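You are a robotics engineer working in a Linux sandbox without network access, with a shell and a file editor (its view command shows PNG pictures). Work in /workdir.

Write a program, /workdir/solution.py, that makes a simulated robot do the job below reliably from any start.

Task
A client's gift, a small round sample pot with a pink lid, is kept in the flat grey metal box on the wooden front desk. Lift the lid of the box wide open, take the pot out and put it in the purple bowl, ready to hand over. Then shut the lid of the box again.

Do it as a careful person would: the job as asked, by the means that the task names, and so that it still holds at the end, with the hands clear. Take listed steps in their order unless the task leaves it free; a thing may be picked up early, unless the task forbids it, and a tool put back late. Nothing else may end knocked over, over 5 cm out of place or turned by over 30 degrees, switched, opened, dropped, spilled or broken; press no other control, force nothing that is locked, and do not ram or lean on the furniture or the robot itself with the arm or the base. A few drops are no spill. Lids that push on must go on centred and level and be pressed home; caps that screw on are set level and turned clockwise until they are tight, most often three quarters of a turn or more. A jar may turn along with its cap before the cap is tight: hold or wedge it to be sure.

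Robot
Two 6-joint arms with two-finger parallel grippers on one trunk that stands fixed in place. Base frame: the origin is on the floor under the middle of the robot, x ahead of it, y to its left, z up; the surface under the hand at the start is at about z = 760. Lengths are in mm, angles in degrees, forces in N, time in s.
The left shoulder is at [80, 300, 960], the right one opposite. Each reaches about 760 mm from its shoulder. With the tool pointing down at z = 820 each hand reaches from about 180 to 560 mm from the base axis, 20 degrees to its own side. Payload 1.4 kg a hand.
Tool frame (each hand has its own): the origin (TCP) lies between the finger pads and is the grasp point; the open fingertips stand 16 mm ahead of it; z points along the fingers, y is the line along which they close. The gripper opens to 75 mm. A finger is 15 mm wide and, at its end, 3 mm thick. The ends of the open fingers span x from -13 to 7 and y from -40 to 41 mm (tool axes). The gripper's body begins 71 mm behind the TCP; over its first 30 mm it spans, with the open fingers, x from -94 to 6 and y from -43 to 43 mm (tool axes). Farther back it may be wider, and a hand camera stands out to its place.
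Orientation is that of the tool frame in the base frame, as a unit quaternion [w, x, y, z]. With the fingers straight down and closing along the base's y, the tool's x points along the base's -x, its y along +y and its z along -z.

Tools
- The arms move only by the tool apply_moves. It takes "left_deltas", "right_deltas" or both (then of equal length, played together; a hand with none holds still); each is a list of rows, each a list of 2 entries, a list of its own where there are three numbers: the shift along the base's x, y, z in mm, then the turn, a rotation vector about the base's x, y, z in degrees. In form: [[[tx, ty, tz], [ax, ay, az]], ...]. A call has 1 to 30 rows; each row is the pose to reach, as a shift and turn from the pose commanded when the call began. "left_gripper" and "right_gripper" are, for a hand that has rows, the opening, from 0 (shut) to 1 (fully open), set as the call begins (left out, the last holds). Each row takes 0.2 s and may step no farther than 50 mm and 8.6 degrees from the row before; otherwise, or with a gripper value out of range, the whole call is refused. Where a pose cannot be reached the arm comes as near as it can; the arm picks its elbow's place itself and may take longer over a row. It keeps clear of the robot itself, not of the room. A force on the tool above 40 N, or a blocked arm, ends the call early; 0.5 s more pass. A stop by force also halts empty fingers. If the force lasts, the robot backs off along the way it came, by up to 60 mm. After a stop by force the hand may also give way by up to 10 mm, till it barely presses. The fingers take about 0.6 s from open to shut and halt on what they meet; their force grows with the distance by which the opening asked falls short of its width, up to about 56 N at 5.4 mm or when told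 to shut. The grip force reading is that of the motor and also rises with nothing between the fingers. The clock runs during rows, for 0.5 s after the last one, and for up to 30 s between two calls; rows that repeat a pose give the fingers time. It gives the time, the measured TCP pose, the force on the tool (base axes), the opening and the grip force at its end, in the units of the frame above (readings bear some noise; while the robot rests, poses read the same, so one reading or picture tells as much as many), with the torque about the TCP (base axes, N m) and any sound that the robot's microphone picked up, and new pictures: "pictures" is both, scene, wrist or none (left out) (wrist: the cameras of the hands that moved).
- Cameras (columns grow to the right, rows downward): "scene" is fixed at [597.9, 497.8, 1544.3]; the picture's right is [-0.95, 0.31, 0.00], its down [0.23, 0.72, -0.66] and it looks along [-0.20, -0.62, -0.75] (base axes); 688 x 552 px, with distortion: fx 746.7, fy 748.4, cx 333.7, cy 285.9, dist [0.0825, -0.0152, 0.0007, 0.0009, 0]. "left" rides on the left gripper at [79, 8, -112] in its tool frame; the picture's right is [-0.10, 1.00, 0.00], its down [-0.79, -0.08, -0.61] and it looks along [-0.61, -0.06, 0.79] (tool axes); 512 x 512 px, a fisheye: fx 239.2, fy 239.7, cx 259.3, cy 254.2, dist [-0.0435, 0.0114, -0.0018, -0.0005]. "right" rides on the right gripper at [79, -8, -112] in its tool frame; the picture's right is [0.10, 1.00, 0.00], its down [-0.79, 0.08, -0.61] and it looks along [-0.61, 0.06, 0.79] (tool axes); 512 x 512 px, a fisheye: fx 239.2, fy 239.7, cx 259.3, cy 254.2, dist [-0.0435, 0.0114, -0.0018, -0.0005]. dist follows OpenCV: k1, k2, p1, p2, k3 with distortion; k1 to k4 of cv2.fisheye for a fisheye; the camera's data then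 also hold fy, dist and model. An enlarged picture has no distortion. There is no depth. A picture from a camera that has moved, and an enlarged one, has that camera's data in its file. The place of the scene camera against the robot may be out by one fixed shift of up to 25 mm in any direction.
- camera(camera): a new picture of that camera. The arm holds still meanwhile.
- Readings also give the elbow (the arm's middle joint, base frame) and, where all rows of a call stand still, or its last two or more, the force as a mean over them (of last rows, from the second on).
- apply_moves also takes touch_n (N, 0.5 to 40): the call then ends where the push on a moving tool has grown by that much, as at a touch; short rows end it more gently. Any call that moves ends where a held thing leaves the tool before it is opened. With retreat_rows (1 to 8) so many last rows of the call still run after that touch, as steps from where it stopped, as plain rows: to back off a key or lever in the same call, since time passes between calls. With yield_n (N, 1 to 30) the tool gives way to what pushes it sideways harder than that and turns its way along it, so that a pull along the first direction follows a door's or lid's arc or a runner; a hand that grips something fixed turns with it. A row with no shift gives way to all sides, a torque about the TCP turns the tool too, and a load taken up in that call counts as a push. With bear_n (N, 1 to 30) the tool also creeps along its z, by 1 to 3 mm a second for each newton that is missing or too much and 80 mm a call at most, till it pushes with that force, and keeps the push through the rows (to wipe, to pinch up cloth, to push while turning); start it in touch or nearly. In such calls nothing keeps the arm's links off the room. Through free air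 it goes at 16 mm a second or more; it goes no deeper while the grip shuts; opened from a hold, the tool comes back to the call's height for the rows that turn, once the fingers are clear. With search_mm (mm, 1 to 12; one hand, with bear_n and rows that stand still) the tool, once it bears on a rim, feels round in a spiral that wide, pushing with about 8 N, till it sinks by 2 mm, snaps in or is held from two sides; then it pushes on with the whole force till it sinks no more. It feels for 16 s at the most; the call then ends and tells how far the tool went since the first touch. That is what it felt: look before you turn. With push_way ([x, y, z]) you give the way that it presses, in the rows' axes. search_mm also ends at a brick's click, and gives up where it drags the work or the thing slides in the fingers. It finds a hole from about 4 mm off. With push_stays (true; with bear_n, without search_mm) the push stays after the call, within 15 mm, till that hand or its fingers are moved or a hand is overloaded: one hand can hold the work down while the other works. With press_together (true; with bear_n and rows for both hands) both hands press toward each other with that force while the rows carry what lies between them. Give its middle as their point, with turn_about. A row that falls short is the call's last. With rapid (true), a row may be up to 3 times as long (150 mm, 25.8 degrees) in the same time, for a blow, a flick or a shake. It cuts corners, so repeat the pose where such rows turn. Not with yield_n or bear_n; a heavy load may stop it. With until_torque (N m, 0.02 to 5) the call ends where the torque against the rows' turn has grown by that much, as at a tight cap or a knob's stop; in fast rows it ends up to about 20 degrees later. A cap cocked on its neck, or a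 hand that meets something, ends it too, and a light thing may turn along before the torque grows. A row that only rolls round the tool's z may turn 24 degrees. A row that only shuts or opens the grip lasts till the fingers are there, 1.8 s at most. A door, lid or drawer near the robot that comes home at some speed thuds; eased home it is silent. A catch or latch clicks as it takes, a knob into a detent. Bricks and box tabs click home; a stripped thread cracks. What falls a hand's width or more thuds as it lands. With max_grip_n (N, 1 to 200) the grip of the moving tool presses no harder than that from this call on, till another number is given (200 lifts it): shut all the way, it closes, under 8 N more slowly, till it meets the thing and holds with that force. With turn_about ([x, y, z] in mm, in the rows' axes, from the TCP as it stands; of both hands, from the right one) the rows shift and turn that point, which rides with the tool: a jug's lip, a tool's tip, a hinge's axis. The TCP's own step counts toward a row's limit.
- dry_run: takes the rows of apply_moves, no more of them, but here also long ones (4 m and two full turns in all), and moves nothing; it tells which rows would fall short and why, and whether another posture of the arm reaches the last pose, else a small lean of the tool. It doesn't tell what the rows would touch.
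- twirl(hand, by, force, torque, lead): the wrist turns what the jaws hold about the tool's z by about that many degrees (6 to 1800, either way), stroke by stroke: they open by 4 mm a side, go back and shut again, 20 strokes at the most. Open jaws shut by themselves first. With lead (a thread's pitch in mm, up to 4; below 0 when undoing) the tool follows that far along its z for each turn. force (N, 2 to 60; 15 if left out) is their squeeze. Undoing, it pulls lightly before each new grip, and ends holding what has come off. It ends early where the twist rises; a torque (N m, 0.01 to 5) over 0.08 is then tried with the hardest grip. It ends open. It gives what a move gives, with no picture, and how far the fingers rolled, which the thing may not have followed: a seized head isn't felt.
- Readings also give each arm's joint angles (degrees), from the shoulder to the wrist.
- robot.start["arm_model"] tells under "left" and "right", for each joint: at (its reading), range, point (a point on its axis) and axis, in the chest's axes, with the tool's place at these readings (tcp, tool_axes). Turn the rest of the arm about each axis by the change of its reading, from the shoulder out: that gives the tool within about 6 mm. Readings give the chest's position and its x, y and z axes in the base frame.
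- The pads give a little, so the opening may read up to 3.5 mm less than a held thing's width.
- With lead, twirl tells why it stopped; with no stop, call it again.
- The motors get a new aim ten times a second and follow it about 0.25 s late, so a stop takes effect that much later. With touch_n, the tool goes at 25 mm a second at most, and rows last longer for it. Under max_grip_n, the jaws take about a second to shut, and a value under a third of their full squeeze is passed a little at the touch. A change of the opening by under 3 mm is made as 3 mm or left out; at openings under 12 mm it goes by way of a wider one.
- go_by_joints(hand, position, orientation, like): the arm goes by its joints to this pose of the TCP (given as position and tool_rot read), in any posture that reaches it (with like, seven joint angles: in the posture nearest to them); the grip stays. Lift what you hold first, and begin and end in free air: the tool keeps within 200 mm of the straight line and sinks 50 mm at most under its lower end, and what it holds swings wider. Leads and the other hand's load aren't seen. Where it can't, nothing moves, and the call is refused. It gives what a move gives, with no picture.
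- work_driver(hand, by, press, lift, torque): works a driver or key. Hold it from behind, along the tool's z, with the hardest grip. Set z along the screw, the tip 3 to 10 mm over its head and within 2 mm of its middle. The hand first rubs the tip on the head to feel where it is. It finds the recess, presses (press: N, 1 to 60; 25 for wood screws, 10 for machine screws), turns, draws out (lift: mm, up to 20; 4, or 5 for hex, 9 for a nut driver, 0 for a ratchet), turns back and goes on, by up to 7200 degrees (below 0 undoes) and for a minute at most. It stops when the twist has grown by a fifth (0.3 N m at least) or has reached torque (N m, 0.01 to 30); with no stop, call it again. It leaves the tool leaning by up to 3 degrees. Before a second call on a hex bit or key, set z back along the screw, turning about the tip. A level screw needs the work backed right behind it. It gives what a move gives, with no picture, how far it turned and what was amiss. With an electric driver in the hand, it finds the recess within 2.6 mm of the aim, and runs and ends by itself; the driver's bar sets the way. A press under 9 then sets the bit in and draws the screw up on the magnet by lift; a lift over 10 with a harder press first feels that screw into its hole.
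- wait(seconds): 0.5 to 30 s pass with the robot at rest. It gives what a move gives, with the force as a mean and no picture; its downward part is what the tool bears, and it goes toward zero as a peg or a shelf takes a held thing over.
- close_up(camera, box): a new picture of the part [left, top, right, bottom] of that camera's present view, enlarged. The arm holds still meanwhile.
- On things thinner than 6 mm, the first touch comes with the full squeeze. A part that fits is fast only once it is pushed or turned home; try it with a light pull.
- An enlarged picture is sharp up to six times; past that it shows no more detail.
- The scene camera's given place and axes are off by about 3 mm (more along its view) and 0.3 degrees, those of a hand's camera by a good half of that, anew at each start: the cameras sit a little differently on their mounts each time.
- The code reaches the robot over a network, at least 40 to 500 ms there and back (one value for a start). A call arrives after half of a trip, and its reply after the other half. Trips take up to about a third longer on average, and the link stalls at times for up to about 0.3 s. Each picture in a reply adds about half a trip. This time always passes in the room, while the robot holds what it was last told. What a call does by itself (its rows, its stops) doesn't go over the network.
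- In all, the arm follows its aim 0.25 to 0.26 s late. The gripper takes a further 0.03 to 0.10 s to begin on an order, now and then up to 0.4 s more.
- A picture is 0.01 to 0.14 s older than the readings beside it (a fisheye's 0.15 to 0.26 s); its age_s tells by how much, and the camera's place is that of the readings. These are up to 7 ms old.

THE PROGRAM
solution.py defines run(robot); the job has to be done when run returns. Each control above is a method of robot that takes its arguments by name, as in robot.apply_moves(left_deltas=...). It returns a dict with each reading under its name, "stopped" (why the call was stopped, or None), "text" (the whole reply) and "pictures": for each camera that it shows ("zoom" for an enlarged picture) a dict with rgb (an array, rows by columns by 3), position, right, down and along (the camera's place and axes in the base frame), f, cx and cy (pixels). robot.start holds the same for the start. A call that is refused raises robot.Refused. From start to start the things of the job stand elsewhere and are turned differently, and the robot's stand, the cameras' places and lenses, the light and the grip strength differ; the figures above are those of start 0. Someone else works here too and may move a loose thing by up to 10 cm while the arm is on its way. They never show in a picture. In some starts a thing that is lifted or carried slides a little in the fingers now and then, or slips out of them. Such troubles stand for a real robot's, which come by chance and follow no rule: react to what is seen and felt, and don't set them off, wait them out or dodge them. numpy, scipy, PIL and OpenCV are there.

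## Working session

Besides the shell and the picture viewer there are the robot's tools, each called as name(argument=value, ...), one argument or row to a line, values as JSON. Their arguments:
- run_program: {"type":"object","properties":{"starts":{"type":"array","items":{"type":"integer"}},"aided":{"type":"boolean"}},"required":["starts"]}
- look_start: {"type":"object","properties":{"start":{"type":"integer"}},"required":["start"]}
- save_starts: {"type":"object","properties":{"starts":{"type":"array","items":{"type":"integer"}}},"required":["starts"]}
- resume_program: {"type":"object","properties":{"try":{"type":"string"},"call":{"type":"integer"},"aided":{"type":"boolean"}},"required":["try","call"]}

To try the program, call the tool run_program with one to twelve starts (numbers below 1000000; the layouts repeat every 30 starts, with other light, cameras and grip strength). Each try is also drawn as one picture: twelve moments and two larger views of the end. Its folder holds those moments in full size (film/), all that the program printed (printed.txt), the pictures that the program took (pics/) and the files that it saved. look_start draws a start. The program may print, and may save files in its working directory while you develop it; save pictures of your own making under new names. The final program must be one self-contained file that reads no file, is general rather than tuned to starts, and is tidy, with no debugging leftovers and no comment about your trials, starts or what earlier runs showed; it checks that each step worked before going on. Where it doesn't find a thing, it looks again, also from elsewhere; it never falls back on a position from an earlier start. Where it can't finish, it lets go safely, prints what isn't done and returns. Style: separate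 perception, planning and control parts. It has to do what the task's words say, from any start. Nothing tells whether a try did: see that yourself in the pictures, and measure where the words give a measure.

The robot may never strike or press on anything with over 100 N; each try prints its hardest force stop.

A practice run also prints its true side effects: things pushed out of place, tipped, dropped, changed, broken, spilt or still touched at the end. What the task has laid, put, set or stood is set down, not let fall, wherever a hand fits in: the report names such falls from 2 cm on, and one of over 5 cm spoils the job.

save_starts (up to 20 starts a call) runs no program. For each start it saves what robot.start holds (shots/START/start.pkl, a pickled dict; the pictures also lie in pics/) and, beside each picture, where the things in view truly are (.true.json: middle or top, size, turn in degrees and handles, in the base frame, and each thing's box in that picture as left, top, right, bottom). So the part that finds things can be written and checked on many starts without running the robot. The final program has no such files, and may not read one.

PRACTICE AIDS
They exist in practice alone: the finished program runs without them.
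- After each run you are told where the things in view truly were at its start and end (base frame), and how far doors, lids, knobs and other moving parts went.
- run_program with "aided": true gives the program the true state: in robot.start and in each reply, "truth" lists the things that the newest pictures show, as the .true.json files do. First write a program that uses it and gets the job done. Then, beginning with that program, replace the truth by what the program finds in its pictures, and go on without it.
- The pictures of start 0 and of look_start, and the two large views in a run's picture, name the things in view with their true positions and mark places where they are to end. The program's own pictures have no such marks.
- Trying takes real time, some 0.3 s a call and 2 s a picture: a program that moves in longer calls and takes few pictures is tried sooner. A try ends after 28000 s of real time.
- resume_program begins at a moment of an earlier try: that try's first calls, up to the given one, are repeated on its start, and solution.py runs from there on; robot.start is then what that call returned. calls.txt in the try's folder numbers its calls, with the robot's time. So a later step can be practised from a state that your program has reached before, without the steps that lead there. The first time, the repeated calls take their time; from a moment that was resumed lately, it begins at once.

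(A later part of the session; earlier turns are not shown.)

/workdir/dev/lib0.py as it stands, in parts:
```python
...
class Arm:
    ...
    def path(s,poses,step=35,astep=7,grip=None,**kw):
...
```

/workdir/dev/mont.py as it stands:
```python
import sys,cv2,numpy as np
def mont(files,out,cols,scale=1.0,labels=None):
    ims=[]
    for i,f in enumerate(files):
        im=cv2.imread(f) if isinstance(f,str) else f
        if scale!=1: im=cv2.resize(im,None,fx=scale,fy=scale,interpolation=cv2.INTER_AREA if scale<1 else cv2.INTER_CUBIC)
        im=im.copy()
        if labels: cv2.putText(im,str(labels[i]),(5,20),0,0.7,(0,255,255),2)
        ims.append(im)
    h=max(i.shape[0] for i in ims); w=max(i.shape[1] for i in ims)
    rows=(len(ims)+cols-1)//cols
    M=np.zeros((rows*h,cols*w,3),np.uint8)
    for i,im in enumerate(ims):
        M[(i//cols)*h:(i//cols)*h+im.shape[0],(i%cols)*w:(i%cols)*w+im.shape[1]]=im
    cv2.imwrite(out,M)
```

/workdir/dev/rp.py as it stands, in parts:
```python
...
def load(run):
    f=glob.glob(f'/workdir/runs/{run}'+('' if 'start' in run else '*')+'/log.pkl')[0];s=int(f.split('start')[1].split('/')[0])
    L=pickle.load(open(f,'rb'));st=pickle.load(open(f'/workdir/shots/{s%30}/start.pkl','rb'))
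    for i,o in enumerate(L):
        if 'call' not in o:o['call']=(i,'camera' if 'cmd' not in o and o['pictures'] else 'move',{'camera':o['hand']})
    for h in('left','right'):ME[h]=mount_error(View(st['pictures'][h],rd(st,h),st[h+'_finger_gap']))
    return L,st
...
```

View /workdir/dev/m1.png

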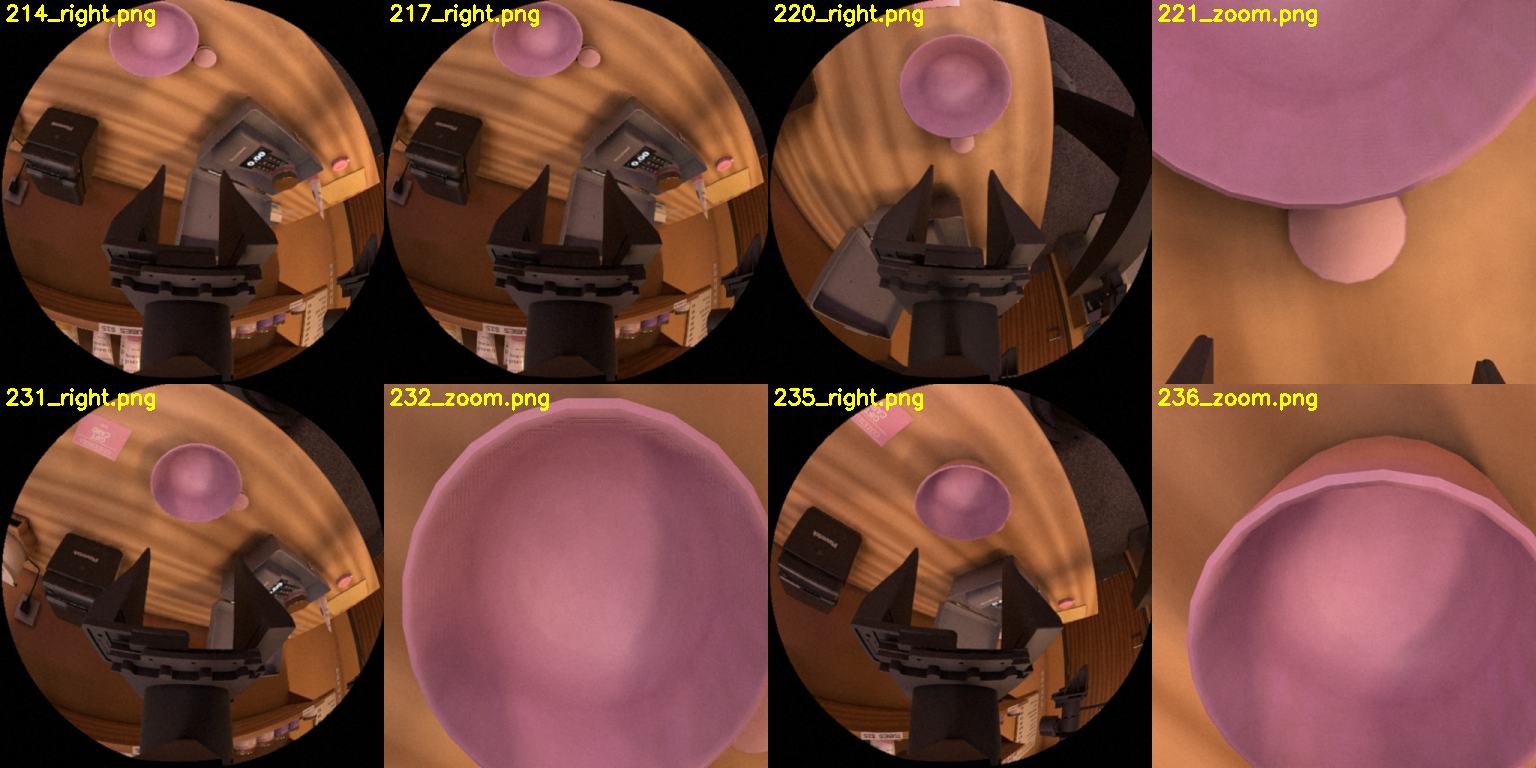

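```bash
cd /workdir && cat > dev/picks.py <<'E'
import sys,glob,os,pickle
sys.path.insert(0,'/workdir/dev')
from mont import mont
import cv2,numpy as np
# the pictures taken during pick after the drop
ims=[];labs=[]
for d in sys.argv[2:]:
    L=pickle.load(open('/workdir/runs/'+d+'/log.pkl','rb'))
    drop=next(i for i,o in enumerate(L) if o['tag']=='pot_is_in_bowl')
    n=0
    for i,o in enumerate(L):
        if i>drop and o['tag']=='pick' and o['call'][1]=='close_up':
            for k,oo in (('right',L[i-1]),('zoom',o)):
                ims.append(cv2.resize(np.asarray(oo['pictures'][k]['rgb'])[...,::-1].copy(),(384,384),interpolation=cv2.INTER_AREA));labs.append('%s %d'%(d[-3:],i+1))
            n+=1
            if n>=int(sys.argv[1]):break
mont(ims,'/workdir/dev/m1.png',4,1.0,labs)
E
python3 dev/picks.py 2 046_start104 046_start109 046_start110
```

```text
(no output)
```

View /workdir/dev/m1.png

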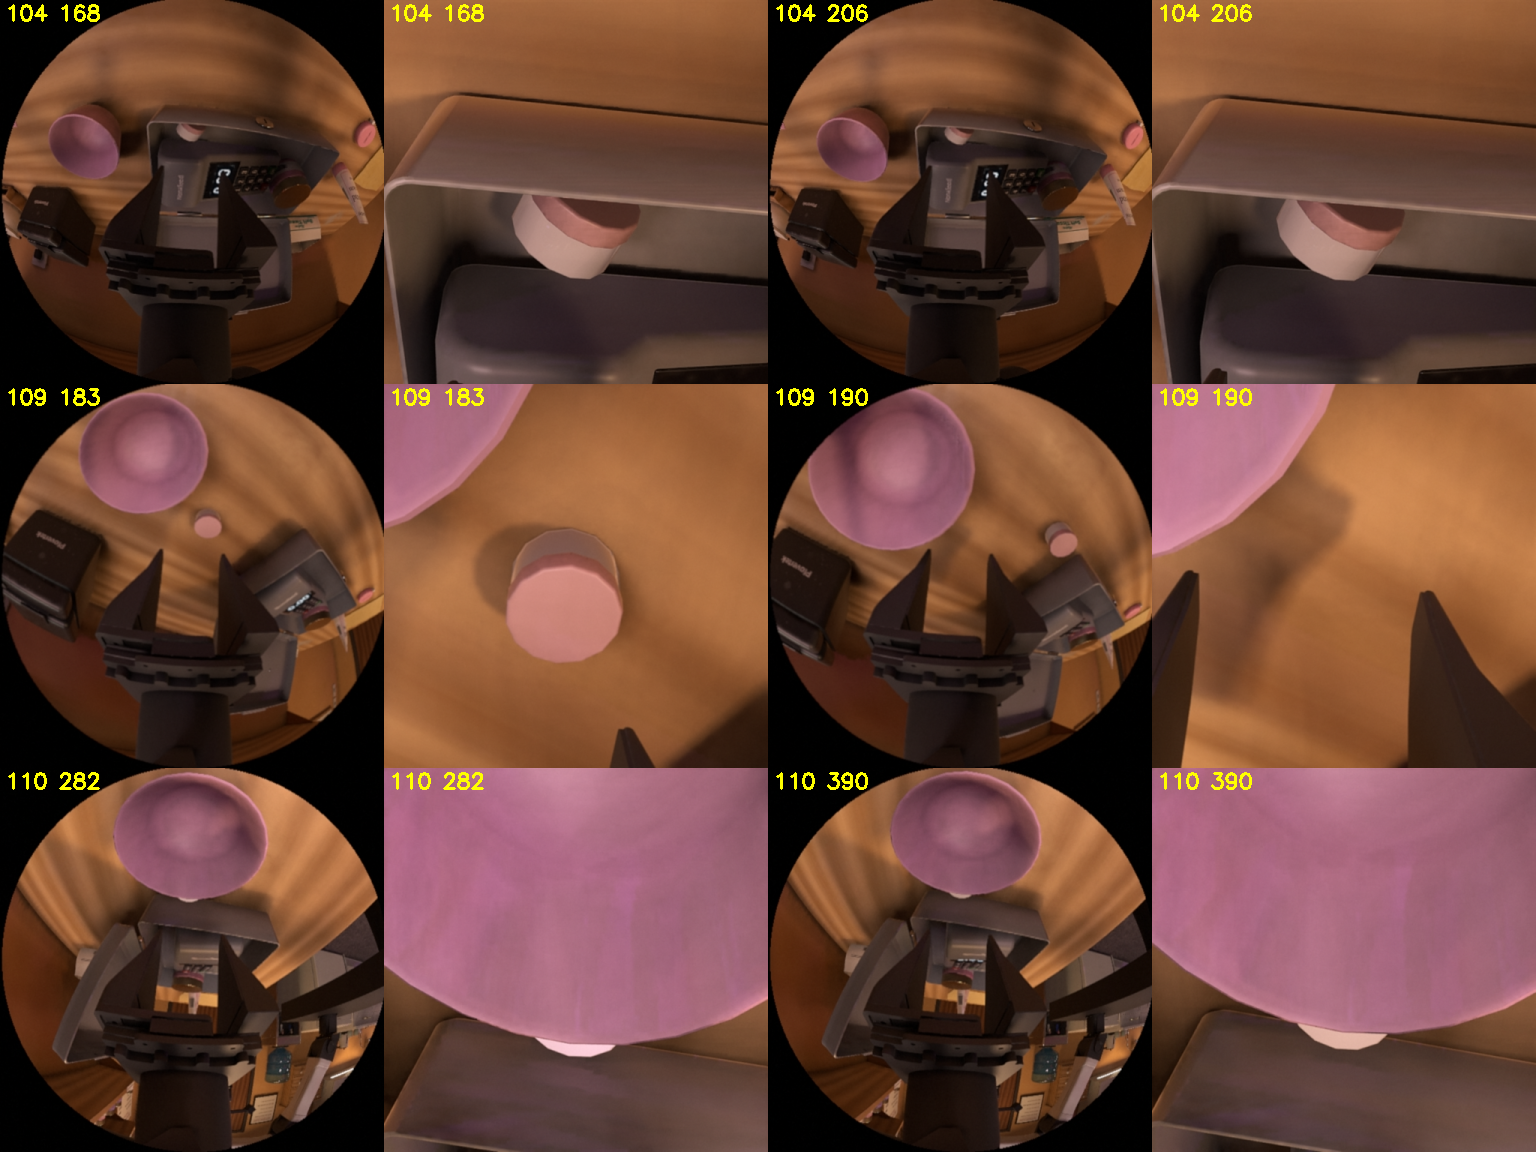

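```bash
cd /workdir && awk '$1>=176 && $1<=384' runs/046_start109/dev.txt | grep -v "fit_pot None" | sed 's/ lid [^ ]* piv \[[^]]*\]//; s/\.0\([],]\)/\1/g' | cut -c1-170 | head -70; python3 - <<'E'
import sys;sys.path.insert(0,'/workdir/dev')
import pickle,numpy as np
np.set_printoptions(precision=1,suppress=True,linewidth=200)
L=pickle.load(open('/workdir/runs/046_start109/log.pkl','rb'))
for i in list(range(183,196))+list(range(244,266)):
    o=L[i];e=o['est']['right'];b=[x for x in o.get('truth',[]) if x['name']=='mask bowl'];p=[x for x in o.get('truth',[]) if x['name']=='sample pot of cream']
    print(i+1,o['tag'],o['call'][1],'est(prev)',e[0],'z',e[1][:,2]*10,'y',e[1][:,1]*10,'F',o['right_wrist_force'],o['right_finger_gap'],b and b[0]['centre'],p and p[0]['centre'])
E
```

```text
 177   look [ 0.9  2.7  1.4 -0.2  0.1 -0.2] maha 0.7 share 0.77
 179   fit_bowl [-1.6  6.7  1.8] [-0.1 -0.1 10. ] share 0.35 cpu 0.7
 183   follow_pot [-0.7  1.1 -0.6] [-0.1 -0.2 10. ] share 0.88 cpu 0.5
 190   follow_pot None  share 0.05 cpu 0.5
 190 pick FAILED Trouble("the pot doesn't show under the fingers") t=292 off [-2.5 -5.9 -0.2] pot [457, 13, 769] tilt 0 bowl [477, -145, 788] gaps 75.0 47.8
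 196 withdraw t=304 off [-2.5 -5.9 -0.2] pot [457, 13, 769] tilt 0 bowl [467, -152, 788] gaps 75.0 67.8
 199   fit_bowl [-1.3  1.9 -0.1] [-0. -0. 10.] share 0.19 cpu 0.7
 203   fit_bowl [-2.  -0.9  0. ] [-0.  0. 10.] share 0.21 cpu 0.7
 204 pot_is_in_bowl t=312 off [-2.5 -5.9 -0.2] pot [457, 13, 769] tilt 0 bowl [467, -152, 788] gaps 75.0 74.9
 208   look [ 1.1  0.1  2.1 -0.1  0.2 -0.1] maha 0.6 share 0.83
 208 find_box t=320 off [-2.4 -6.  -0.4] pot [457, 13, 769] tilt 0 bowl [467, -152, 788] gaps 75.0 74.9
 211   look [-1.4 -0.7  1.1  0.   0.3 -0.2] maha 0.7 share 0.92
 220   look [-0.4  0.5 -1.   0.1 -0.2  0.1] maha 0.6 share 0.93
 228   look [ 1.8  0.6 -1.4 -0.1 -0.2  0.1] maha 1.0 share 0.94
 235 pot_in_box t=364 off [-2.3 -6.1 -0.3] pot [457, 13, 769] tilt 0 bowl [467, -152, 788] gaps 75.0 74.9
 239   fit_pot [0.5 2.5 1.2] [-0.  -0.2 10. ] share 0.91 cpu 0.3
 239 pot_on_desk t=368 off [-2.3 -6.1 -0.3] pot [457, 13, 769] tilt 0 bowl [467, -152, 788] gaps 75.0 74.9
 242   look [ 0.3  0.3  0.1 -0.   0.  -0.1] maha 0.4 share 0.80
 244   fit_bowl [-1.4  6.6  1.4] [-0.1  0.  10. ] share 0.44 cpu 0.8
 247   look [ 0.1 -0.1  1.6  0.   0.3 -0.3] maha 0.6 share 0.63
 250   follow_pot [-0.8  3.4  1. ] [ 0.  -0.2 10. ] share 0.83 cpu 0.5
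 257   follow_pot [-1.2  3.2  0.6] [ 0.  -0.2 10. ] share 0.82 cpu 0.5
 263 pick FAILED Trouble('the fingers missed the pot') t=400 off [-2.4 -6.2 -0.4] pot [457, 13, 769] tilt 0 bowl [467, -152, 788] gaps 75.0 47.8
 269 withdraw t=411 off [-2.4 -6.2 -0.4] pot [457, 13, 769] tilt 0 bowl [467, -152, 788] gaps 75.0 67.8
 272   fit_bowl [-2.2  2.3  0.6] [-0.  -0.1 10. ] share 0.37 cpu 0.6
 276   fit_bowl [-2.3 -0.7  0.8] [-0. -0. 10.] share 0.19 cpu 0.7
 277 pot_is_in_bowl t=420 off [-2.4 -6.2 -0.4] pot [457, 13, 769] tilt 0 bowl [467, -152, 788] gaps 75.0 74.9
 281   look [ 0.8 -0.7  1.8 -0.   0.2 -0.1] maha 0.6 share 0.84
 281 find_box t=428 off [-2.4 -6.2 -0.5] pot [457, 13, 769] tilt 0 bowl [467, -152, 788] gaps 75.0 74.9
 284   look [-2.9 -0.5  0.8  0.  -0.  -0. ] maha 0.9 share 0.93
 293   look [ 0.8  1.4 -0.5  0.  -0.2  0.1] maha 0.8 share 0.92
 298   fit_pot [10.5 86.4 28.5] [-10.   0.  -0.] share 0.51 cpu 1.3
 299 pot_in_box t=457 off [-2.1 -6.4 -0.5] pot [457, 13, 769] tilt 0 bowl [467, -152, 788] gaps 75.0 74.9
 302   look [ 0.2  0.3  0.  -0.2 -0.1  0.2] maha 0.4 share 0.77
 304   fit_bowl [-1.   6.5  0.4] [-0.1  0.1 10. ] share 0.53 cpu 0.8
 307   look [ 1.8 -2.9  2.  -0.2  0.3  0.4] maha 1.1 share 0.77
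 310   follow_pot None  share 0.55 cpu 0.5
 310 pick FAILED Trouble("the pot isn't where it was") t=472 off [-2.4 -7.  -0.5] pot [457, 13, 769] tilt 0 bowl [467, -152, 788] gaps 75.0 48.2
 316 withdraw t=484 off [-2.4 -7.  -0.5] pot [457, 13, 769] tilt 0 bowl [467, -152, 788] gaps 75.0 68.2
 319   fit_bowl [-2.4  1.2  0.6] [-0. -0. 10.] share 0.31 cpu 0.7
 323   fit_bowl [-2.9 -1.4  0.4] [-0. -0. 10.] share 0.17 cpu 0.8
 324 pot_is_in_bowl t=492 off [-2.4 -7.  -0.5] pot [457, 13, 769] tilt 0 bowl [467, -152, 788] gaps 75.0 75.0
 328   look [ 2.2  0.1  1.1 -0.1  0.3 -0. ] maha 0.7 share 0.85
 328 find_box t=500 off [-2.6 -6.8 -0.5] pot [457, 13, 769] tilt 0 bowl [467, -152, 788] gaps 75.0 75.0
 331   look [-1.1 -0.6  1.2  0.   0.3 -0.2] maha 0.7 share 0.96
 340   look [-0.5  1.2 -1.2  0.1 -0.3  0.1] maha 0.8 share 0.91
 348   look [ 1.9  0.1 -1.3 -0.2 -0.1 -0. ] maha 0.9 share 0.93
 355 pot_in_box t=544 off [-2.5 -6.9 -0.5] pot [457, 13, 769] tilt 0 bowl [467, -152, 788] gaps 75.0 75.0
 359   fit_pot [-0.2  1.4  2.1] [-0.  -0.2 10. ] share 0.91 cpu 0.4
 359 pot_on_desk t=548 off [-2.5 -6.9 -0.5] pot [457, 13, 769] tilt 0 bowl [467, -152, 788] gaps 75.0 75.0
 362   look [-0.4  2.   0.3 -0.2  0.  -0.3] maha 0.6 share 0.77
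 364   fit_bowl [-1.9  6.5  1.8] [-0.1  0.  10. ] share 0.46 cpu 0.8
 367   look [-0.5  0.2  1.1  0.  -0.1  0.1] maha 0.4 share 0.83
 370   follow_pot [-1.   3.   1.7] [-0.  -0.2 10. ] share 0.85 cpu 0.5
 377   follow_pot [-2.6  3.7  1.4] [-0.  -0.2 10. ] share 0.83 cpu 0.6
 383 pick FAILED Trouble('the fingers missed the pot') t=580 off [-2.5 -7.1 -0.5] pot [457, 13, 769] tilt 0 bowl [467, -152, 788] gaps 75.0 48.0
184 pick apply_moves est(prev) [518.4 -71.8 849.2] z [ 2.3  0.8 -9.7] y [-4.4  9.  -0.4] F [-0.3, 0.2, 1.2] 47.8 [477.0, -145.0, 788.0] [457.0, 13.0, 769.0]
185 pick apply_moves est(prev) [518.5 -72.1 802.1] z [ 2.3  0.8 -9.7] y [-4.5  8.9 -0.3] F [-12.1, -6.6, -1.0] 47.8 [477.0, -145.0, 788.0] [457.0, 13.0, 769.0]
186 pick apply_moves est(prev) [515.7 -71.8 803.4] z [ 2.1  0.8 -9.8] y [-4.6  8.9 -0.2] F [6.1, 2.7, -0.4] 47.8 [477.0, -145.0, 788.0] [457.0, 13.0, 769.0]
187 pick apply_moves est(prev) [514.5 -69.6 804.4] z [ 2.   0.9 -9.8] y [-4.6  8.9 -0.2] F [-1.7, -1.2, -0.7] 47.8 [477.0, -145.0, 788.0] [457.0, 13.0, 769.0]
188 pick wait est(prev) [514.  -68.8 804.4] z [ 2.   0.9 -9.8] y [-4.7  8.8 -0.1] F [-2.0, -0.5, -0.2] 47.8 [477.0, -145.0, 788.0] [457.0, 13.0, 769.0]
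189 pick camera est(prev) [514.1 -68.8 804.4] z [ 2.   0.9 -9.8] y [-4.7  8.8 -0.1] F [-2.0, -0.5, -0.2] 47.8 [477.0, -145.0, 788.0] [457.0, 13.0, 769.0]
190 pick close_up est(prev) [514.1 -68.8 804.4] z [ 2.   0.9 -9.8] y [-4.7  8.8 -0.1] F [-2.0, -0.5, -0.2] 47.8 [477.0, -145.0, 788.0] [457.0, 13.0, 769.0]
191 withdraw apply_moves est(prev) [514.1 -68.8 804.4] z [ 2.   0.9 -9.8] y [-4.7  8.8 -0.1] F [-1.6, -0.6, -1.1] 47.8 [477.0, -145.0, 788.0] [457.0, 13.0, 769.0]
192 withdraw apply_moves est(prev) [514.1 -68.8 804.4] z [ 2.   0.9 -9.8] y [-4.7  8.8 -0.1] F [1.2, 0.5, 0.0] 67.8 [477.0, -145.0, 788.0] [457.0, 13.0, 769.0]
193 withdraw apply_moves est(prev) [515.9 -84.  784. ] z [ 2.1  0.5 -9.8] y [-4.2  9.  -0.4] F [-1.5, -1.1, -0.6] 67.8 [469.0, -151.0, 788.0] [457.0, 13.0, 769.0]
194 withdraw apply_moves est(prev) [ 507.7 -100.4  801.1] z [ 2.1  0.1 -9.8] y [-3.7  9.2 -0.7] F [5.0, 0.2, 1.5] 67.8 [467.0, -152.0, 788.0] [457.0, 13.0, 769.0]
195 withdraw apply_moves est(prev) [ 384.3 -316.7  978.1] z [ 1.8  0.1 -9.8] y [-2.8  9.6 -0.4] F [3.8, -0.5, 0.9] 67.8 [467.0, -152.0, 788.0] [457.0, 13.0, 769.0]
196 withdraw apply_moves est(prev) [ 384.3 -316.7  978.1] z [ 1.8  0.1 -9.8] y [-2.8  9.6 -0.4] F [4.2, 0.7, 2.0] 67.8 [467.0, -152.0, 788.0] [457.0, 13.0, 769.0]
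245 pick apply_moves est(prev) [467.7 -46.  925.5] z [ 3.9  1.3 -9.1] y [-3.5  9.4 -0.2] F [1.4, -0.3, 3.2] 47.8 [467.0, -152.0, 788.0] [457.0, 13.0, 769.0]
246 pick wait est(prev) [455.4 -20.4 843.7] z [ 1.9  3.2 -9.3] y [-8.9  4.5 -0.3] F [1.2, 1.0, 2.3] 47.8 [467.0, -152.0, 788.0] [457.0, 13.0, 769.0]
247 pick camera est(prev) [455.4 -20.6 843.8] z [ 1.9  3.2 -9.3] y [-8.9  4.5 -0.3] F [1.2, 1.0, 2.3] 47.8 [467.0, -152.0, 788.0] [457.0, 13.0, 769.0]
248 pick wait est(prev) [455.5 -20.9 845.1] z [ 1.9  3.2 -9.3] y [-8.9  4.5 -0.3] F [-0.2, 0.7, 0.4] 47.8 [467.0, -152.0, 788.0] [457.0, 13.0, 769.0]
249 pick camera est(prev) [455.2 -20.9 844.7] z [ 1.9  3.2 -9.3] y [-8.9  4.5 -0.2] F [-0.2, 0.7, 0.4] 47.8 [467.0, -152.0, 788.0] [457.0, 13.0, 769.0]
250 pick close_up est(prev) [455.2 -20.9 844.7] z [ 1.9  3.2 -9.3] y [-8.9  4.5 -0.2] F [-0.2, 0.7, 0.4] 47.8 [467.0, -152.0, 788.0] [457.0, 13.0, 769.0]
251 pick apply_moves est(prev) [455.2 -20.9 844.7] z [ 1.9  3.2 -9.3] y [-8.9  4.5 -0.2] F [-1.0, -1.7, 1.6] 47.8 [467.0, -152.0, 788.0] [457.0, 13.0, 769.0]
252 pick apply_moves est(prev) [451.8 -21.4 799.5] z [ 1.9  3.3 -9.3] y [-8.9  4.5 -0.2] F [-3.4, -2.4, 0.6] 47.8 [467.0, -152.0, 788.0] [457.0, 13.0, 769.0]
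253 pick apply_moves est(prev) [448.6 -21.4 799.6] z [ 1.7  3.3 -9.3] y [-9.   4.4 -0.1] F [1.4, 0.9, -1.3] 47.8 [467.0, -152.0, 788.0] [457.0, 13.0, 769.0]
254 pick apply_moves est(prev) [448.4 -19.  802.7] z [ 1.7  3.3 -9.3] y [-9.   4.3 -0.1] F [-4.1, -3.5, -1.4] 47.8 [467.0, -152.0, 788.0] [457.0, 13.0, 769.0]
255 pick wait est(prev) [447.1 -18.2 803.6] z [ 1.6  3.4 -9.3] y [-9.1  4.2 -0. ] F [-3.2, -1.0, -0.9] 47.8 [467.0, -152.0, 788.0] [457.0, 13.0, 769.0]
256 pick camera est(prev) [447.1 -18.1 803.7] z [ 1.6  3.4 -9.3] y [-9.1  4.2 -0. ] F [-3.2, -1.0, -0.9] 47.8 [467.0, -152.0, 788.0] [457.0, 13.0, 769.0]
257 pick close_up est(prev) [447.1 -18.1 803.7] z [ 1.6  3.4 -9.3] y [-9.1  4.2 -0. ] F [-3.2, -1.0, -0.9] 47.8 [467.0, -152.0, 788.0] [457.0, 13.0, 769.0]
258 pick apply_moves est(prev) [447.1 -18.1 803.7] z [ 1.6  3.4 -9.3] y [-9.1  4.2 -0. ] F [-8.3, -5.7, 1.4] 47.8 [467.0, -152.0, 788.0] [457.0, 13.0, 769.0]
259 pick apply_moves est(prev) [450.3  -9.3 787.3] z [ 1.6  3.4 -9.3] y [-9.1  4.1 -0. ] F [-1.3, -1.9, 1.0] 47.8 [467.0, -152.0, 788.0] [457.0, 13.0, 769.0]
260 pick apply_moves est(prev) [452.1  -8.  787.4] z [ 1.6  3.4 -9.3] y [-9.1  4.1 -0.1] F [-7.3, -6.7, 1.4] 47.8 [467.0, -152.0, 788.0] [457.0, 13.0, 769.0]
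261 pick apply_moves est(prev) [451.5  -4.7 776.9] z [ 1.5  3.4 -9.3] y [-9.1  4.1  0. ] F [-7.6, -6.6, 1.6] 47.8 [467.0, -152.0, 788.0] [457.0, 13.0, 769.0]
262 pick apply_moves est(prev) [452.1  -2.9 776.9] z [ 1.5  3.4 -9.3] y [-9.1  4.1  0. ] F [0.1, -1.6, 1.2] 47.8 [467.0, -152.0, 788.0] [457.0, 13.0, 769.0]
263 pick apply_moves est(prev) [453.7  -1.2 778.4] z [ 1.6  3.4 -9.3] y [-9.1  4.1 -0. ] F [3.3, 3.1, -0.7] 47.8 [467.0, -152.0, 788.0] [457.0, 13.0, 769.0]
264 withdraw apply_moves est(prev) [449.6 -14.2 817.6] z [ 1.6  3.4 -9.3] y [-9.1  4.2 -0. ] F [3.4, 3.2, -1.6] 47.8 [467.0, -152.0, 788.0] [457.0, 13.0, 769.0]
265 withdraw apply_moves est(prev) [449.6 -14.2 817.6] z [ 1.6  3.4 -9.3] y [-9.1  4.2 -0. ] F [1.4, 0.7, 0.5] 67.8 [467.0, -152.0, 788.0] [457.0, 13.0, 769.0]
266 withdraw apply_moves est(prev) [452.3 -28.4 795.7] z [ 2.   3.2 -9.3] y [-8.8  4.7 -0.3] F [1.8, 1.8, 0.2] 67.8 [467.0, -152.0, 788.0] [457.0, 13.0, 769.0]
```

```bash
cd /workdir && awk '$1>=112 && $1<=225' runs/046_start110/dev.txt | grep "nudge\|FAILED\|grip" | sed 's/ lid [^ ]* piv \[[^]]*\]//; s/\.0\([],]\)/\1/g' | cut -c1-150; grep -h "^ *[0-9]* *nudge" runs/043_start9[2-5]/dev.txt 2>/dev/null | head -5; ls runs/043_start92
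```

```text
 122   nudge [ -1.   2.   9. -16.  -0.  -4.] [ -2.   3.   5. -20.  -2.  -1.] [ 3.8  2.9 -2.6]
 123   nudge [ 1. -1.  3.  4.  2. -4.] [ 2. -0.  6. -2.  2. -2.] [-1.9 -0.7 -3.3]
 124   nudge [-1. -1. -3.  6.  0. -2.] [-1.  1. -1.  3. -1. -0.] [ 0.6 -1.5 -0.9]
 128   nudge [-2. -1. -0.  2. -1. -3.] [-0.  1. -1.  7.  0. -4.] [-0.6 -2.3 -1.3]
 129   nudge [-1. -2.  1. -5. -1.  1.] [-2. -2.  3. -2. -1. -2.] [ 1.6 -1.1  0.7]
 130   nudge [ 0.  0. -1. -3. -0.  2.] [ 0.  2. -6.  2.  0.  1.] [0.4 1.1 1. ]
 131   nudge [ 0. 14.  0.  0.  0.  0.] [ 0. 13. -6. -0. -1. -0.] [-0.4 -0.  -9.9]
 132   nudge [0. 9. 0. 0. 0. 0.] [  0.  16. -13.   6.   2.   2.] [-0.2 -0.8 -9.8]
 133   nudge [0. 3. 0. 0. 0. 0.] [-0. -0.  4. -3. -2. -1.] [-0.6 -0.1 -1.8]
 134   nudge [0. 3. 0. 0. 0. 0.] [ 1.  1. 17. -9.  1.  0.] [ -2.8  -3.1 -10.1]
 135   nudge [ -0. -44.  -0.  -0.  -0.  -0.] [ -0. -32.   1.   0.   1.   0.] [ 4.5  5.6 33.8]
 135 pick FAILED Trouble('the fingers missed the pot') t=166 off [-3.8 -2.7 -0.1] pot [460, 197, 804] tilt 15 bowl [512, -46, 788] gaps 74.9 48.5
 163   nudge [-2. -2. 22. -8.  0. -6.] [-1.  6. 22.  1. -1. -3.] [ -5.1  -9.7 -22.1]
 164   nudge [-0. -8. -1. -9.  1. -3.] [  0.  -4.   3. -16.  -1.  -4.] [3.3 4.9 6.4]
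 165   nudge [-0. -4. -4.  6.  2.  1.] [-1. -2.  2.  3.  1.  2.] [-0.3 -2.   0. ]
 169   nudge [ -4.   3. -13.   9.  -2.  -3.] [ -3.  -1. -33.  18.  -1.  -1.] [ 6.5  3.  18.5]
 170   nudge [-1.  3. 20. -9. -1. -1.] [ -1.   0.  27. -11.  -1.  -1.] [ -2.6  -5.9 -15.7]
 171   nudge [ 1.  3. -7.  2. -0. -0.] [ -0.   2. -17.   9.  -1.  -1.] [1.8 2.5 7.2]
 172   nudge [ 0. 17.  0.  0.  0.  0.] [ 1. 13.  7. -5.  2. -0.] [ -2.3  -3.2 -18. ]
 173   nudge [0. 7. 0. 0. 0. 0.] [-0.  8. -1.  1. -2. -1.] [-1.3 -1.5 -8.7]
 174   nudge [0. 3. 0. 0. 0. 0.] [ 1.  4. -9.  4.  2.  1.] [0.7 0.9 0.3]
 175   nudge [0. 3. 0. 0. 0. 0.] [-0.  6. -7.  8. -1. -0.] [-0.8 -1.4 -3.6]
 176   nudge [0. 2. 0. 0. 0. 0.] [  0.   1.  14. -11.   1.  -0.] [-1.4 -1.5 -7.6]
 177   nudge [ -0. -44.  -0.  -0.  -0.  -0.] [  0. -35.   7.  -3.   0.  -1.] [ 3.8  5.2 33.6]
 177 pick FAILED Trouble('the fingers missed the pot') t=225 off [-4.3 -2.5 -0.2] pot [460, 197, 804] tilt 15 bowl [512, -46, 788] gaps 74.9 48.5
 205   nudge [-3.  7.  3. -8. -2. -5.] [ -5.   6.   3. -12.  -4.  -1.] [ 4.3 -0.8 -6.4]
 209   nudge [-2. -6. 13. -8.  0. -7.] [-2. -1.  3. -3. -1. -1.] [ 1.4 -0.8 -0.1]
 210   nudge [-0. -5. 10. -5.  1. -5.] [ 0.  3.  5. -2.  1. -7.] [-0.5 -1.9 -5.3]
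 211   nudge [ 0. 11.  0.  0.  0.  0.] [-1.  2.  9. -8. -0.  0.] [-0.1 -1.3 -6.1]
 212   nudge [0. 8. 0. 0. 0. 0.] [ 1.  8.  2. -1.  0.  0.] [-1.8 -1.3 -9.2]
 213   nudge [0. 3. 0. 0. 0. 0.] [-1.  6. -3.  3. -0.  0.] [-0.3 -1.5 -4.9]
 213   grip 0 elbow 43 axes z [ 5.1  3.8 -7.7] tip-pot [2.2 1.  8.9]
 215   nudge [ -0. -44.  -0.  -0.  -0.  -0.] [ -0. -28.  -1.   4.   2.  -3.] [ 4.3  3.9 30.8]
 218   grip 45 elbow 79 axes z [ 5.   2.5 -8.3] tip-pot [-15.9   4.7  69. ]
 219   grip 0 elbow 79 axes z [ 5.   2.5 -8.3] tip-pot [-20.    5.5  74.6]
 221 place FAILED Trouble('the pot slipped out of the fingers') t=292 off [-4.5 -2.9 -0.3] pot [511, 32, 769] tilt 180 bowl [512, -48, 788] gaps 74.9 
calls.txt
film
film.png
pics
printed.txt
solution.py
```

```bash
cd /workdir && python3 - <<'E'
import sys;sys.path.insert(0,'/workdir/dev')
import pickle,numpy as np
np.set_printoptions(precision=1,suppress=True,linewidth=200)
L=pickle.load(open('/workdir/runs/046_start109/log.pkl','rb'))
for i in list(range(100,134)):
    o=L[i]
    if o['call'][1]!='apply_moves':continue
    t=o['text']
    print(i+1,o['tag'],o['call'][2],o['right_position'],o['stopped'],'|',[l for l in t.split('\n') if ':' not in l[:25]][:3])
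print(L[120]['text'])
E
head -5 runs/046_start109/calls.txt; sed -n 118,128p runs/046_start109/calls.txt | cut -c1-400
```

```text
106 pick {} [502.6, 189.2, 854.8] None | ["right joints allow a turn about the tool's z of: [120.0, -110.0]"]
107 pick {} [499.6, 197.3, 853.9] None | ["right joints allow a turn about the tool's z of: [130.0, -100.0]"]
108 pick {} [498.7, 198.9, 855.6] None | ["right joints allow a turn about the tool's z of: [130.0, -100.0]"]
109 pick {} [497.3, 201.6, 856.2] None | ["right joints allow a turn about the tool's z of: [130.0, -100.0]"]
110 pick {} [498.3, 202.4, 857.4] None | ["right joints allow a turn about the tool's z of: [130.0, -100.0]"]
114 pick {} [497.6, 201.6, 843.8] None | ["right joints allow a turn about the tool's z of: [130.0, -100.0]"]
115 pick {} [496.0, 199.8, 831.2] None | ["right joints allow a turn about the tool's z of: [130.0, -100.0]"]
116 pick {} [495.8, 199.1, 829.6] None | ["right joints allow a turn about the tool's z of: [130.0, -100.0]"]
117 pick {} [495.6, 199.0, 829.2] None | ["right joints allow a turn about the tool's z of: [130.0, -100.0]"]
118 pick {'right_gripper': 0.0, 'max_grip_n': 15} [495.1, 199.0, 827.5] None | ["right joints allow a turn about the tool's z of: [130.0, -100.0]"]
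119 pick {} [496.5, 200.5, 851.2] None | ["right joints allow a turn about the tool's z of: [130.0, -100.0]"]
120 place {} [497.9, 186.2, 852.6] None | ["right joints allow a turn about the tool's z of: [120.0, -110.0]"]
121 place {} [494.7, 45.6, 855.3] None | ["right joints allow a turn about the tool's z of: [120.0, -120.0]"]
122 place {'right_gripper': 0.6} [488.7, -25.3, 834.2] None | ["right joints allow a turn about the tool's z of: [110.0, -120.0]"]
123 place {'right_gripper': 0.6} [488.6, -25.2, 834.0] None | ["right joints allow a turn about the tool's z of: [110.0, -120.0]"]
124 place {'right_gripper': 0.0} [487.5, -25.1, 833.4] None | ["right joints allow a turn about the tool's z of: [110.0, -120.0]"]
125 place {} [488.6, -40.5, 851.3] None | ["right joints allow a turn about the tool's z of: [110.0, -130.0]"]
126 withdraw {'left_gripper': 1.0} [488.8, -40.5, 851.3] None | ["left joints allow a turn about the tool's z of: [120.0, -120.0]"]
127 withdraw {'right_gripper': 0.0} [494.0, -51.9, 837.8] None | ["right joints allow a turn about the tool's z of: [110.0, -130.0]"]
128 withdraw {} [467.4, -75.1, 845.9] None | ["right joints allow a turn about the tool's z of: [110.0, -130.0]"]
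129 withdraw {} [382.4, -309.2, 985.1] None | ["right joints allow a turn about the tool's z of: [140.0, -100.0]"]
130 withdraw {} [382.4, -309.5, 985.2] None | ["left joints allow a turn about the tool's z of: [120.0, -120.0]"]
131 withdraw {} [382.5, -309.5, 985.2] None | ["left joints allow a turn about the tool's z of: [120.0, -120.0]"]
132 pot_is_in_bowl {'right_gripper': 1.0} [504.5, -138.2, 897.3] None | ["right joints allow a turn about the tool's z of: [120.0, -120.0]"]
clock: 192.0
left_position: [379.8, 332.6, 1001.3]
left_tool_rot: [-0.003, -0.03, 1.0, 0.007]
left_wrist_force: [-3.2, -0.7, -1.1]
left_wrist_torque: [0.04, 0.0, 0.0]
left_finger_gap: 75.0
left_gripper_force: 0.0
left_joint angles: [-5.2, 21.5, 0.0, 74.1, 84.7, 90.8, -1.7]
left_elbow: [175.9, 311.0, 1206.1]
right_position: [494.7, 45.6, 855.3]
right_tool_rot: [0.395, -0.284, 0.868, 0.1]
right_wrist_force: [7.0, 7.1, 0.8]
right_wrist_torque: [-0.03, 0.06, -0.04]
right_finger_gap: 29.8
right_gripper_force: 10.0
right_joint angles: [40.1, 38.5, 0.0, 93.1, 0.6, 95.8, 1.4]
right_elbow: [201.0, -181.0, 1167.2]
right joints allow a turn about the tool's z of: [120.0, -120.0]
chest position: [-0.1, 0.1, 959.9]
chest axes: [[1.0, 0.0, 0.0001], [0.0, 1.0, 0.0], [-0.0001, 0.0, 1.0]]
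1 1.9 s apply_moves
2 3.9 s apply_moves
3 5.1 s wait
4 5.4 s camera
5 13.6 s apply_moves
118 186.4 s apply_moves
119 188.6 s apply_moves
120 189.8 s apply_moves
121 192.0 s apply_moves
122 193.5 s apply_moves
123 195.4 s apply_moves
124 199.7 s apply_moves
125 200.9 s apply_moves
126 202.4 s apply_moves
127 204.0 s apply_moves
128 205.6 s apply_moves
```

```bash
cd /workdir && grep -l "STOP" runs/0[2-4]*/dev.txt | head -40; grep -h "STOP" runs/0[2-4]*/dev.txt | cut -c1-120 | sed 's/STOP [0-9]* //' | sort | uniq -c; cat dev/env.py; cat src/15_kinematics.py
```

```text
runs/021_start1/dev.txt
runs/025_start3/dev.txt
runs/025_start6/dev.txt
runs/025_start9/dev.txt
runs/028_start5/dev.txt
runs/028_start8/dev.txt
runs/028_start9/dev.txt
runs/029_start16/dev.txt
runs/029_start19/dev.txt
runs/030_start7/dev.txt
runs/031_start12/dev.txt
runs/032_start30/dev.txt
runs/032_start33/dev.txt
runs/032_start40/dev.txt
runs/032_start47/dev.txt
runs/033_start49/dev.txt
runs/035_start66/dev.txt
runs/035_start70/dev.txt
runs/035_start73/dev.txt
runs/035_start74/dev.txt
runs/038_start23/dev.txt
runs/046_start103/dev.txt
runs/046_start104/dev.txt
runs/046_start105/dev.txt
runs/046_start106/dev.txt
runs/046_start108/dev.txt
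runs/046_start109/dev.txt
runs/046_start110/dev.txt
      1    stopped in row 1 (right hand): the held thing left the tool; the comma
     27    stopped in row 2 (left hand): the held thing left the tool; the comman
      4    stopped in row 3 (left hand): the held thing left the tool; the comman
      1    stopped in row 9 (left hand): the held thing left the tool; the comman
import sys,glob,pickle,time,json;sys.path.insert(0,'/workdir/dev')
exec(''.join(open(f).read() for f in sorted(glob.glob('/workdir/src/[0-9]*.py'))))
np.set_printoptions(precision=1,suppress=True,linewidth=200)
from mont import mont
def rd(o,h='left'):
    q=o[h+'_tool_rot'];return Pose(o[h+'_position'],Rotation.from_quat([*q[1:],q[0]]).as_matrix())
def boxpts(x,y,z):return np.array([[a,b,c] for a in x for b in y for c in z],float)
def cyl(c0,c1,r,n=12):
    d=unit(np.subtract(c1,c0));u=unit(np.cross(d,[.3,.5,.8]));v=np.cross(d,u)
    return np.vstack([circle(c0,u,v,r,n),circle(c1,u,v,r,n)])
def hand_parts(gap,side=1):
    P=[]
    for s in(-1,1):
        for part in FINGER_PARTS:P.append((part+[0,gap/2,0])*[1,s,1])
    P.append(boxpts((-94,8),(-46,46),(-66,-92)))
    P.append(cyl([-44.5,0,-85],[-44.5,0,-165],31))
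    P.append(cyl([-15,0,-135],[70,8*side,-120],6))
    P.append(boxpts((70,102),(8*side-13,8*side+13),(-104,-134)))
    P.append(cyl([-44.5,0,-165],[-44.5,0,-215],38))
    return P


class Chain:
    """The kinematics of one arm; joints are its six moving ones, in degrees."""

    def __init__(self, start, hand):
        model = start["arm_model"][hand]
        chest = Pose(start["chest position"], np.array(start["chest axes"], float).T)
        self.used = [i for i, axis in enumerate(model["axis"]) if np.linalg.norm(axis) > 0.5]
        self.home = np.array(model["at"], float)[self.used]
        self.low, self.high = np.array(model["range"], float)[self.used].T
        self.points = chest(np.array(model["point"], float)[self.used])
        self.axes = unit(np.array(model["axis"], float)[self.used] @ chest.R.T)
        tool_axes = Rotation.from_matrix(np.array(model["tool_axes"], float).T).as_matrix()
        self.tool = chest * Pose(model["tcp"], tool_axes)

    def place(self, joints):
        """The tool's pose and its Jacobian (mm and degrees for each degree of a joint)."""
        carried, points, axes = Pose(), [], []
        turns = turn(self.axes * (joints - self.home)[:, None])
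        for point, axis, R in zip(self.points, self.axes, turns):
            points.append(carried(point))
            axes.append(carried.R @ axis)
            carried = carried * Pose(point - R @ point, R)
        tool = carried * self.tool
        return tool, np.vstack([np.radians(np.cross(axes, tool.p - np.array(points))).T, np.transpose(axes)])

    def pose(self, joints):
        return self.place(joints)[0]

    def solve(self, pose, near, offsets=0.0):
        """Readings near the given ones at which the tool comes closest to the pose, and the miss in mm.

        The joints truly stand `offsets` from their readings."""
        found = self._descend(pose, np.array(near, float), offsets)
        if found[1] > 1.0:
            fresh = np.r_[near[0], 50, 70, 0, 90, near[5]]
            return min(found, self._descend(pose, fresh, offsets), key=lambda x: x[1])
        return found

    def _descend(self, pose, joints, offsets):
        weights = np.array([1, 1, 1, 3, 3, 3.0])
        for _ in range(40):
            tool, jacobian = self.place(joints + offsets)
            miss, slopes = weights * tool.step_to(pose), weights[:, None] * jacobian
            pull = slopes.T @ miss
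            slopes = slopes * ~(((joints <= self.low) & (pull < 0)) | ((joints >= self.high) & (pull > 0)))
            step = np.linalg.solve(slopes.T @ slopes + 0.02 * np.eye(6), slopes.T @ miss)
            joints = np.clip(joints + limited(step, 15.0), self.low, self.high)
            if np.abs(step).max() < 0.005:
                break
        return joints, float(np.linalg.norm(miss))
```

```bash
cd /workdir && python3 - <<'E'
import sys;sys.path.insert(0,'/workdir/dev')
import pickle,numpy as np,glob
np.set_printoptions(precision=1,suppress=True,linewidth=200)
for d in sorted(glob.glob('/workdir/runs/046_*')):
    L=pickle.load(open(d+'/log.pkl','rb'))
    for i,o in enumerate(L):
        if o.get('stopped') and o['call'][1]=='apply_moves':print(d[-3:],i+1,o['tag'],o['stopped'])
E
grep -n "STOP" runs/046_start109/dev.txt; cat src/10_geometry.py
```

```text
103 87 swing stopped in row 2 (left hand): the held thing left the tool; the commanded pose is now the measured one
104 82 swing stopped in row 2 (left hand): the held thing left the tool; the commanded pose is now the measured one
105 73 swing stopped in row 2 (left hand): the held thing left the tool; the commanded pose is now the measured one
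106 76 swing stopped in row 2 (left hand): the held thing left the tool; the commanded pose is now the measured one
108 78 swing stopped in row 2 (left hand): the held thing left the tool; the commanded pose is now the measured one
109 71 swing stopped in row 3 (left hand): the held thing left the tool; the commanded pose is now the measured one
110 88 swing stopped in row 2 (left hand): the held thing left the tool; the commanded pose is now the measured one
21:   STOP 71 stopped in row 3 (left hand): the held thing left the tool; the comman


# ----------------------------------------------------------------------------
# Geometry
# ----------------------------------------------------------------------------

def unit(v):
    v = np.asarray(v, float)
    return v / np.maximum(np.linalg.norm(v, axis=-1, keepdims=True), 1e-12)


def limited(v, limit):
    """The vector, shortened so that no part of it exceeds the limit."""
    return v * min(1.0, limit / max(np.abs(v).max(), 1e-9))


def turn(rotvec):
    """Rotation matrix of a rotation vector in degrees."""
    return Rotation.from_rotvec(rotvec, degrees=True).as_matrix()


def rotvec_of(R):
    return Rotation.from_matrix(R).as_rotvec(degrees=True)


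class Pose:
    """A rigid placement; `a * b` chains two, `a(points)` maps points."""

    def __init__(self, p=(0, 0, 0), R=None):
        self.p = np.array(p, float)
        self.R = np.eye(3) if R is None else np.array(R, float)

    def __call__(self, points):
        return np.asarray(points, float) @ self.R.T + self.p

    def __mul__(self, other):
        return Pose(self(other.p), self.R @ other.R)

    def inverse(self):
        return Pose(-self.R.T @ self.p, self.R.T)

    def shifted(self, shift):
        return Pose(self.p + shift, self.R)

    def moved(self, step):
        """Shifted by step[:3] and turned about its own origin by step[3:]."""
        return Pose(self.p + step[:3], turn(step[3:]) @ self.R)

    def step_to(self, other):
        return np.r_[other.p - self.p, rotvec_of(other.R @ self.R.T)]


def tool_axes(pitch, yaw=0.0, roll=0.0):
    """Fingers down, then swung forward by pitch, headed by yaw and rolled about themselves."""
    return turn([0, 0, yaw]) @ turn([0, -pitch, 0]) @ np.diag([-1.0, 1.0, -1.0]) @ turn([0, 0, roll])


def tool_pose(point, axes, tool_point=(0, 0, 0)):
    """The pose of the tool that puts `tool_point` (tool frame) at `point`."""
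    return Pose(np.asarray(point, float) - axes @ np.asarray(tool_point, float), axes)


def lever(arm):
    """Takes a small step (shift, turn) of a body at one point to its step at a point `arm` from there."""
    matrix = np.eye(6)
    matrix[:3, 3:] = np.radians(np.cross(np.eye(3), arm)).T
    return matrix


def surprise(step, spread):
    """The size of a step in standard deviations."""
    return np.sqrt(step @ np.linalg.solve(spread, step))


def circle(centre, u, v, radius, count):
    a = np.linspace(0, 2 * np.pi, count, endpoint=False)[:, None]
    return np.asarray(centre, float) + radius * (np.cos(a) * np.asarray(u) + np.sin(a) * np.asarray(v))


def resample(line, spacing):
    """Evenly spaced points and tangents along a polyline."""
    line = np.asarray(line, float)
    reach = np.r_[0, np.cumsum(np.linalg.norm(np.diff(line, axis=0), axis=1))]
    count = max(1, int(round(reach[-1] / spacing)))
    at = (np.arange(count) + 0.5) * reach[-1] / count
    piece = np.clip(np.searchsorted(reach, at) - 1, 0, len(line) - 2)
    tangents = unit(line[piece + 1] - line[piece])
    return line[piece] + tangents * (at - reach[piece])[:, None], tangents
```

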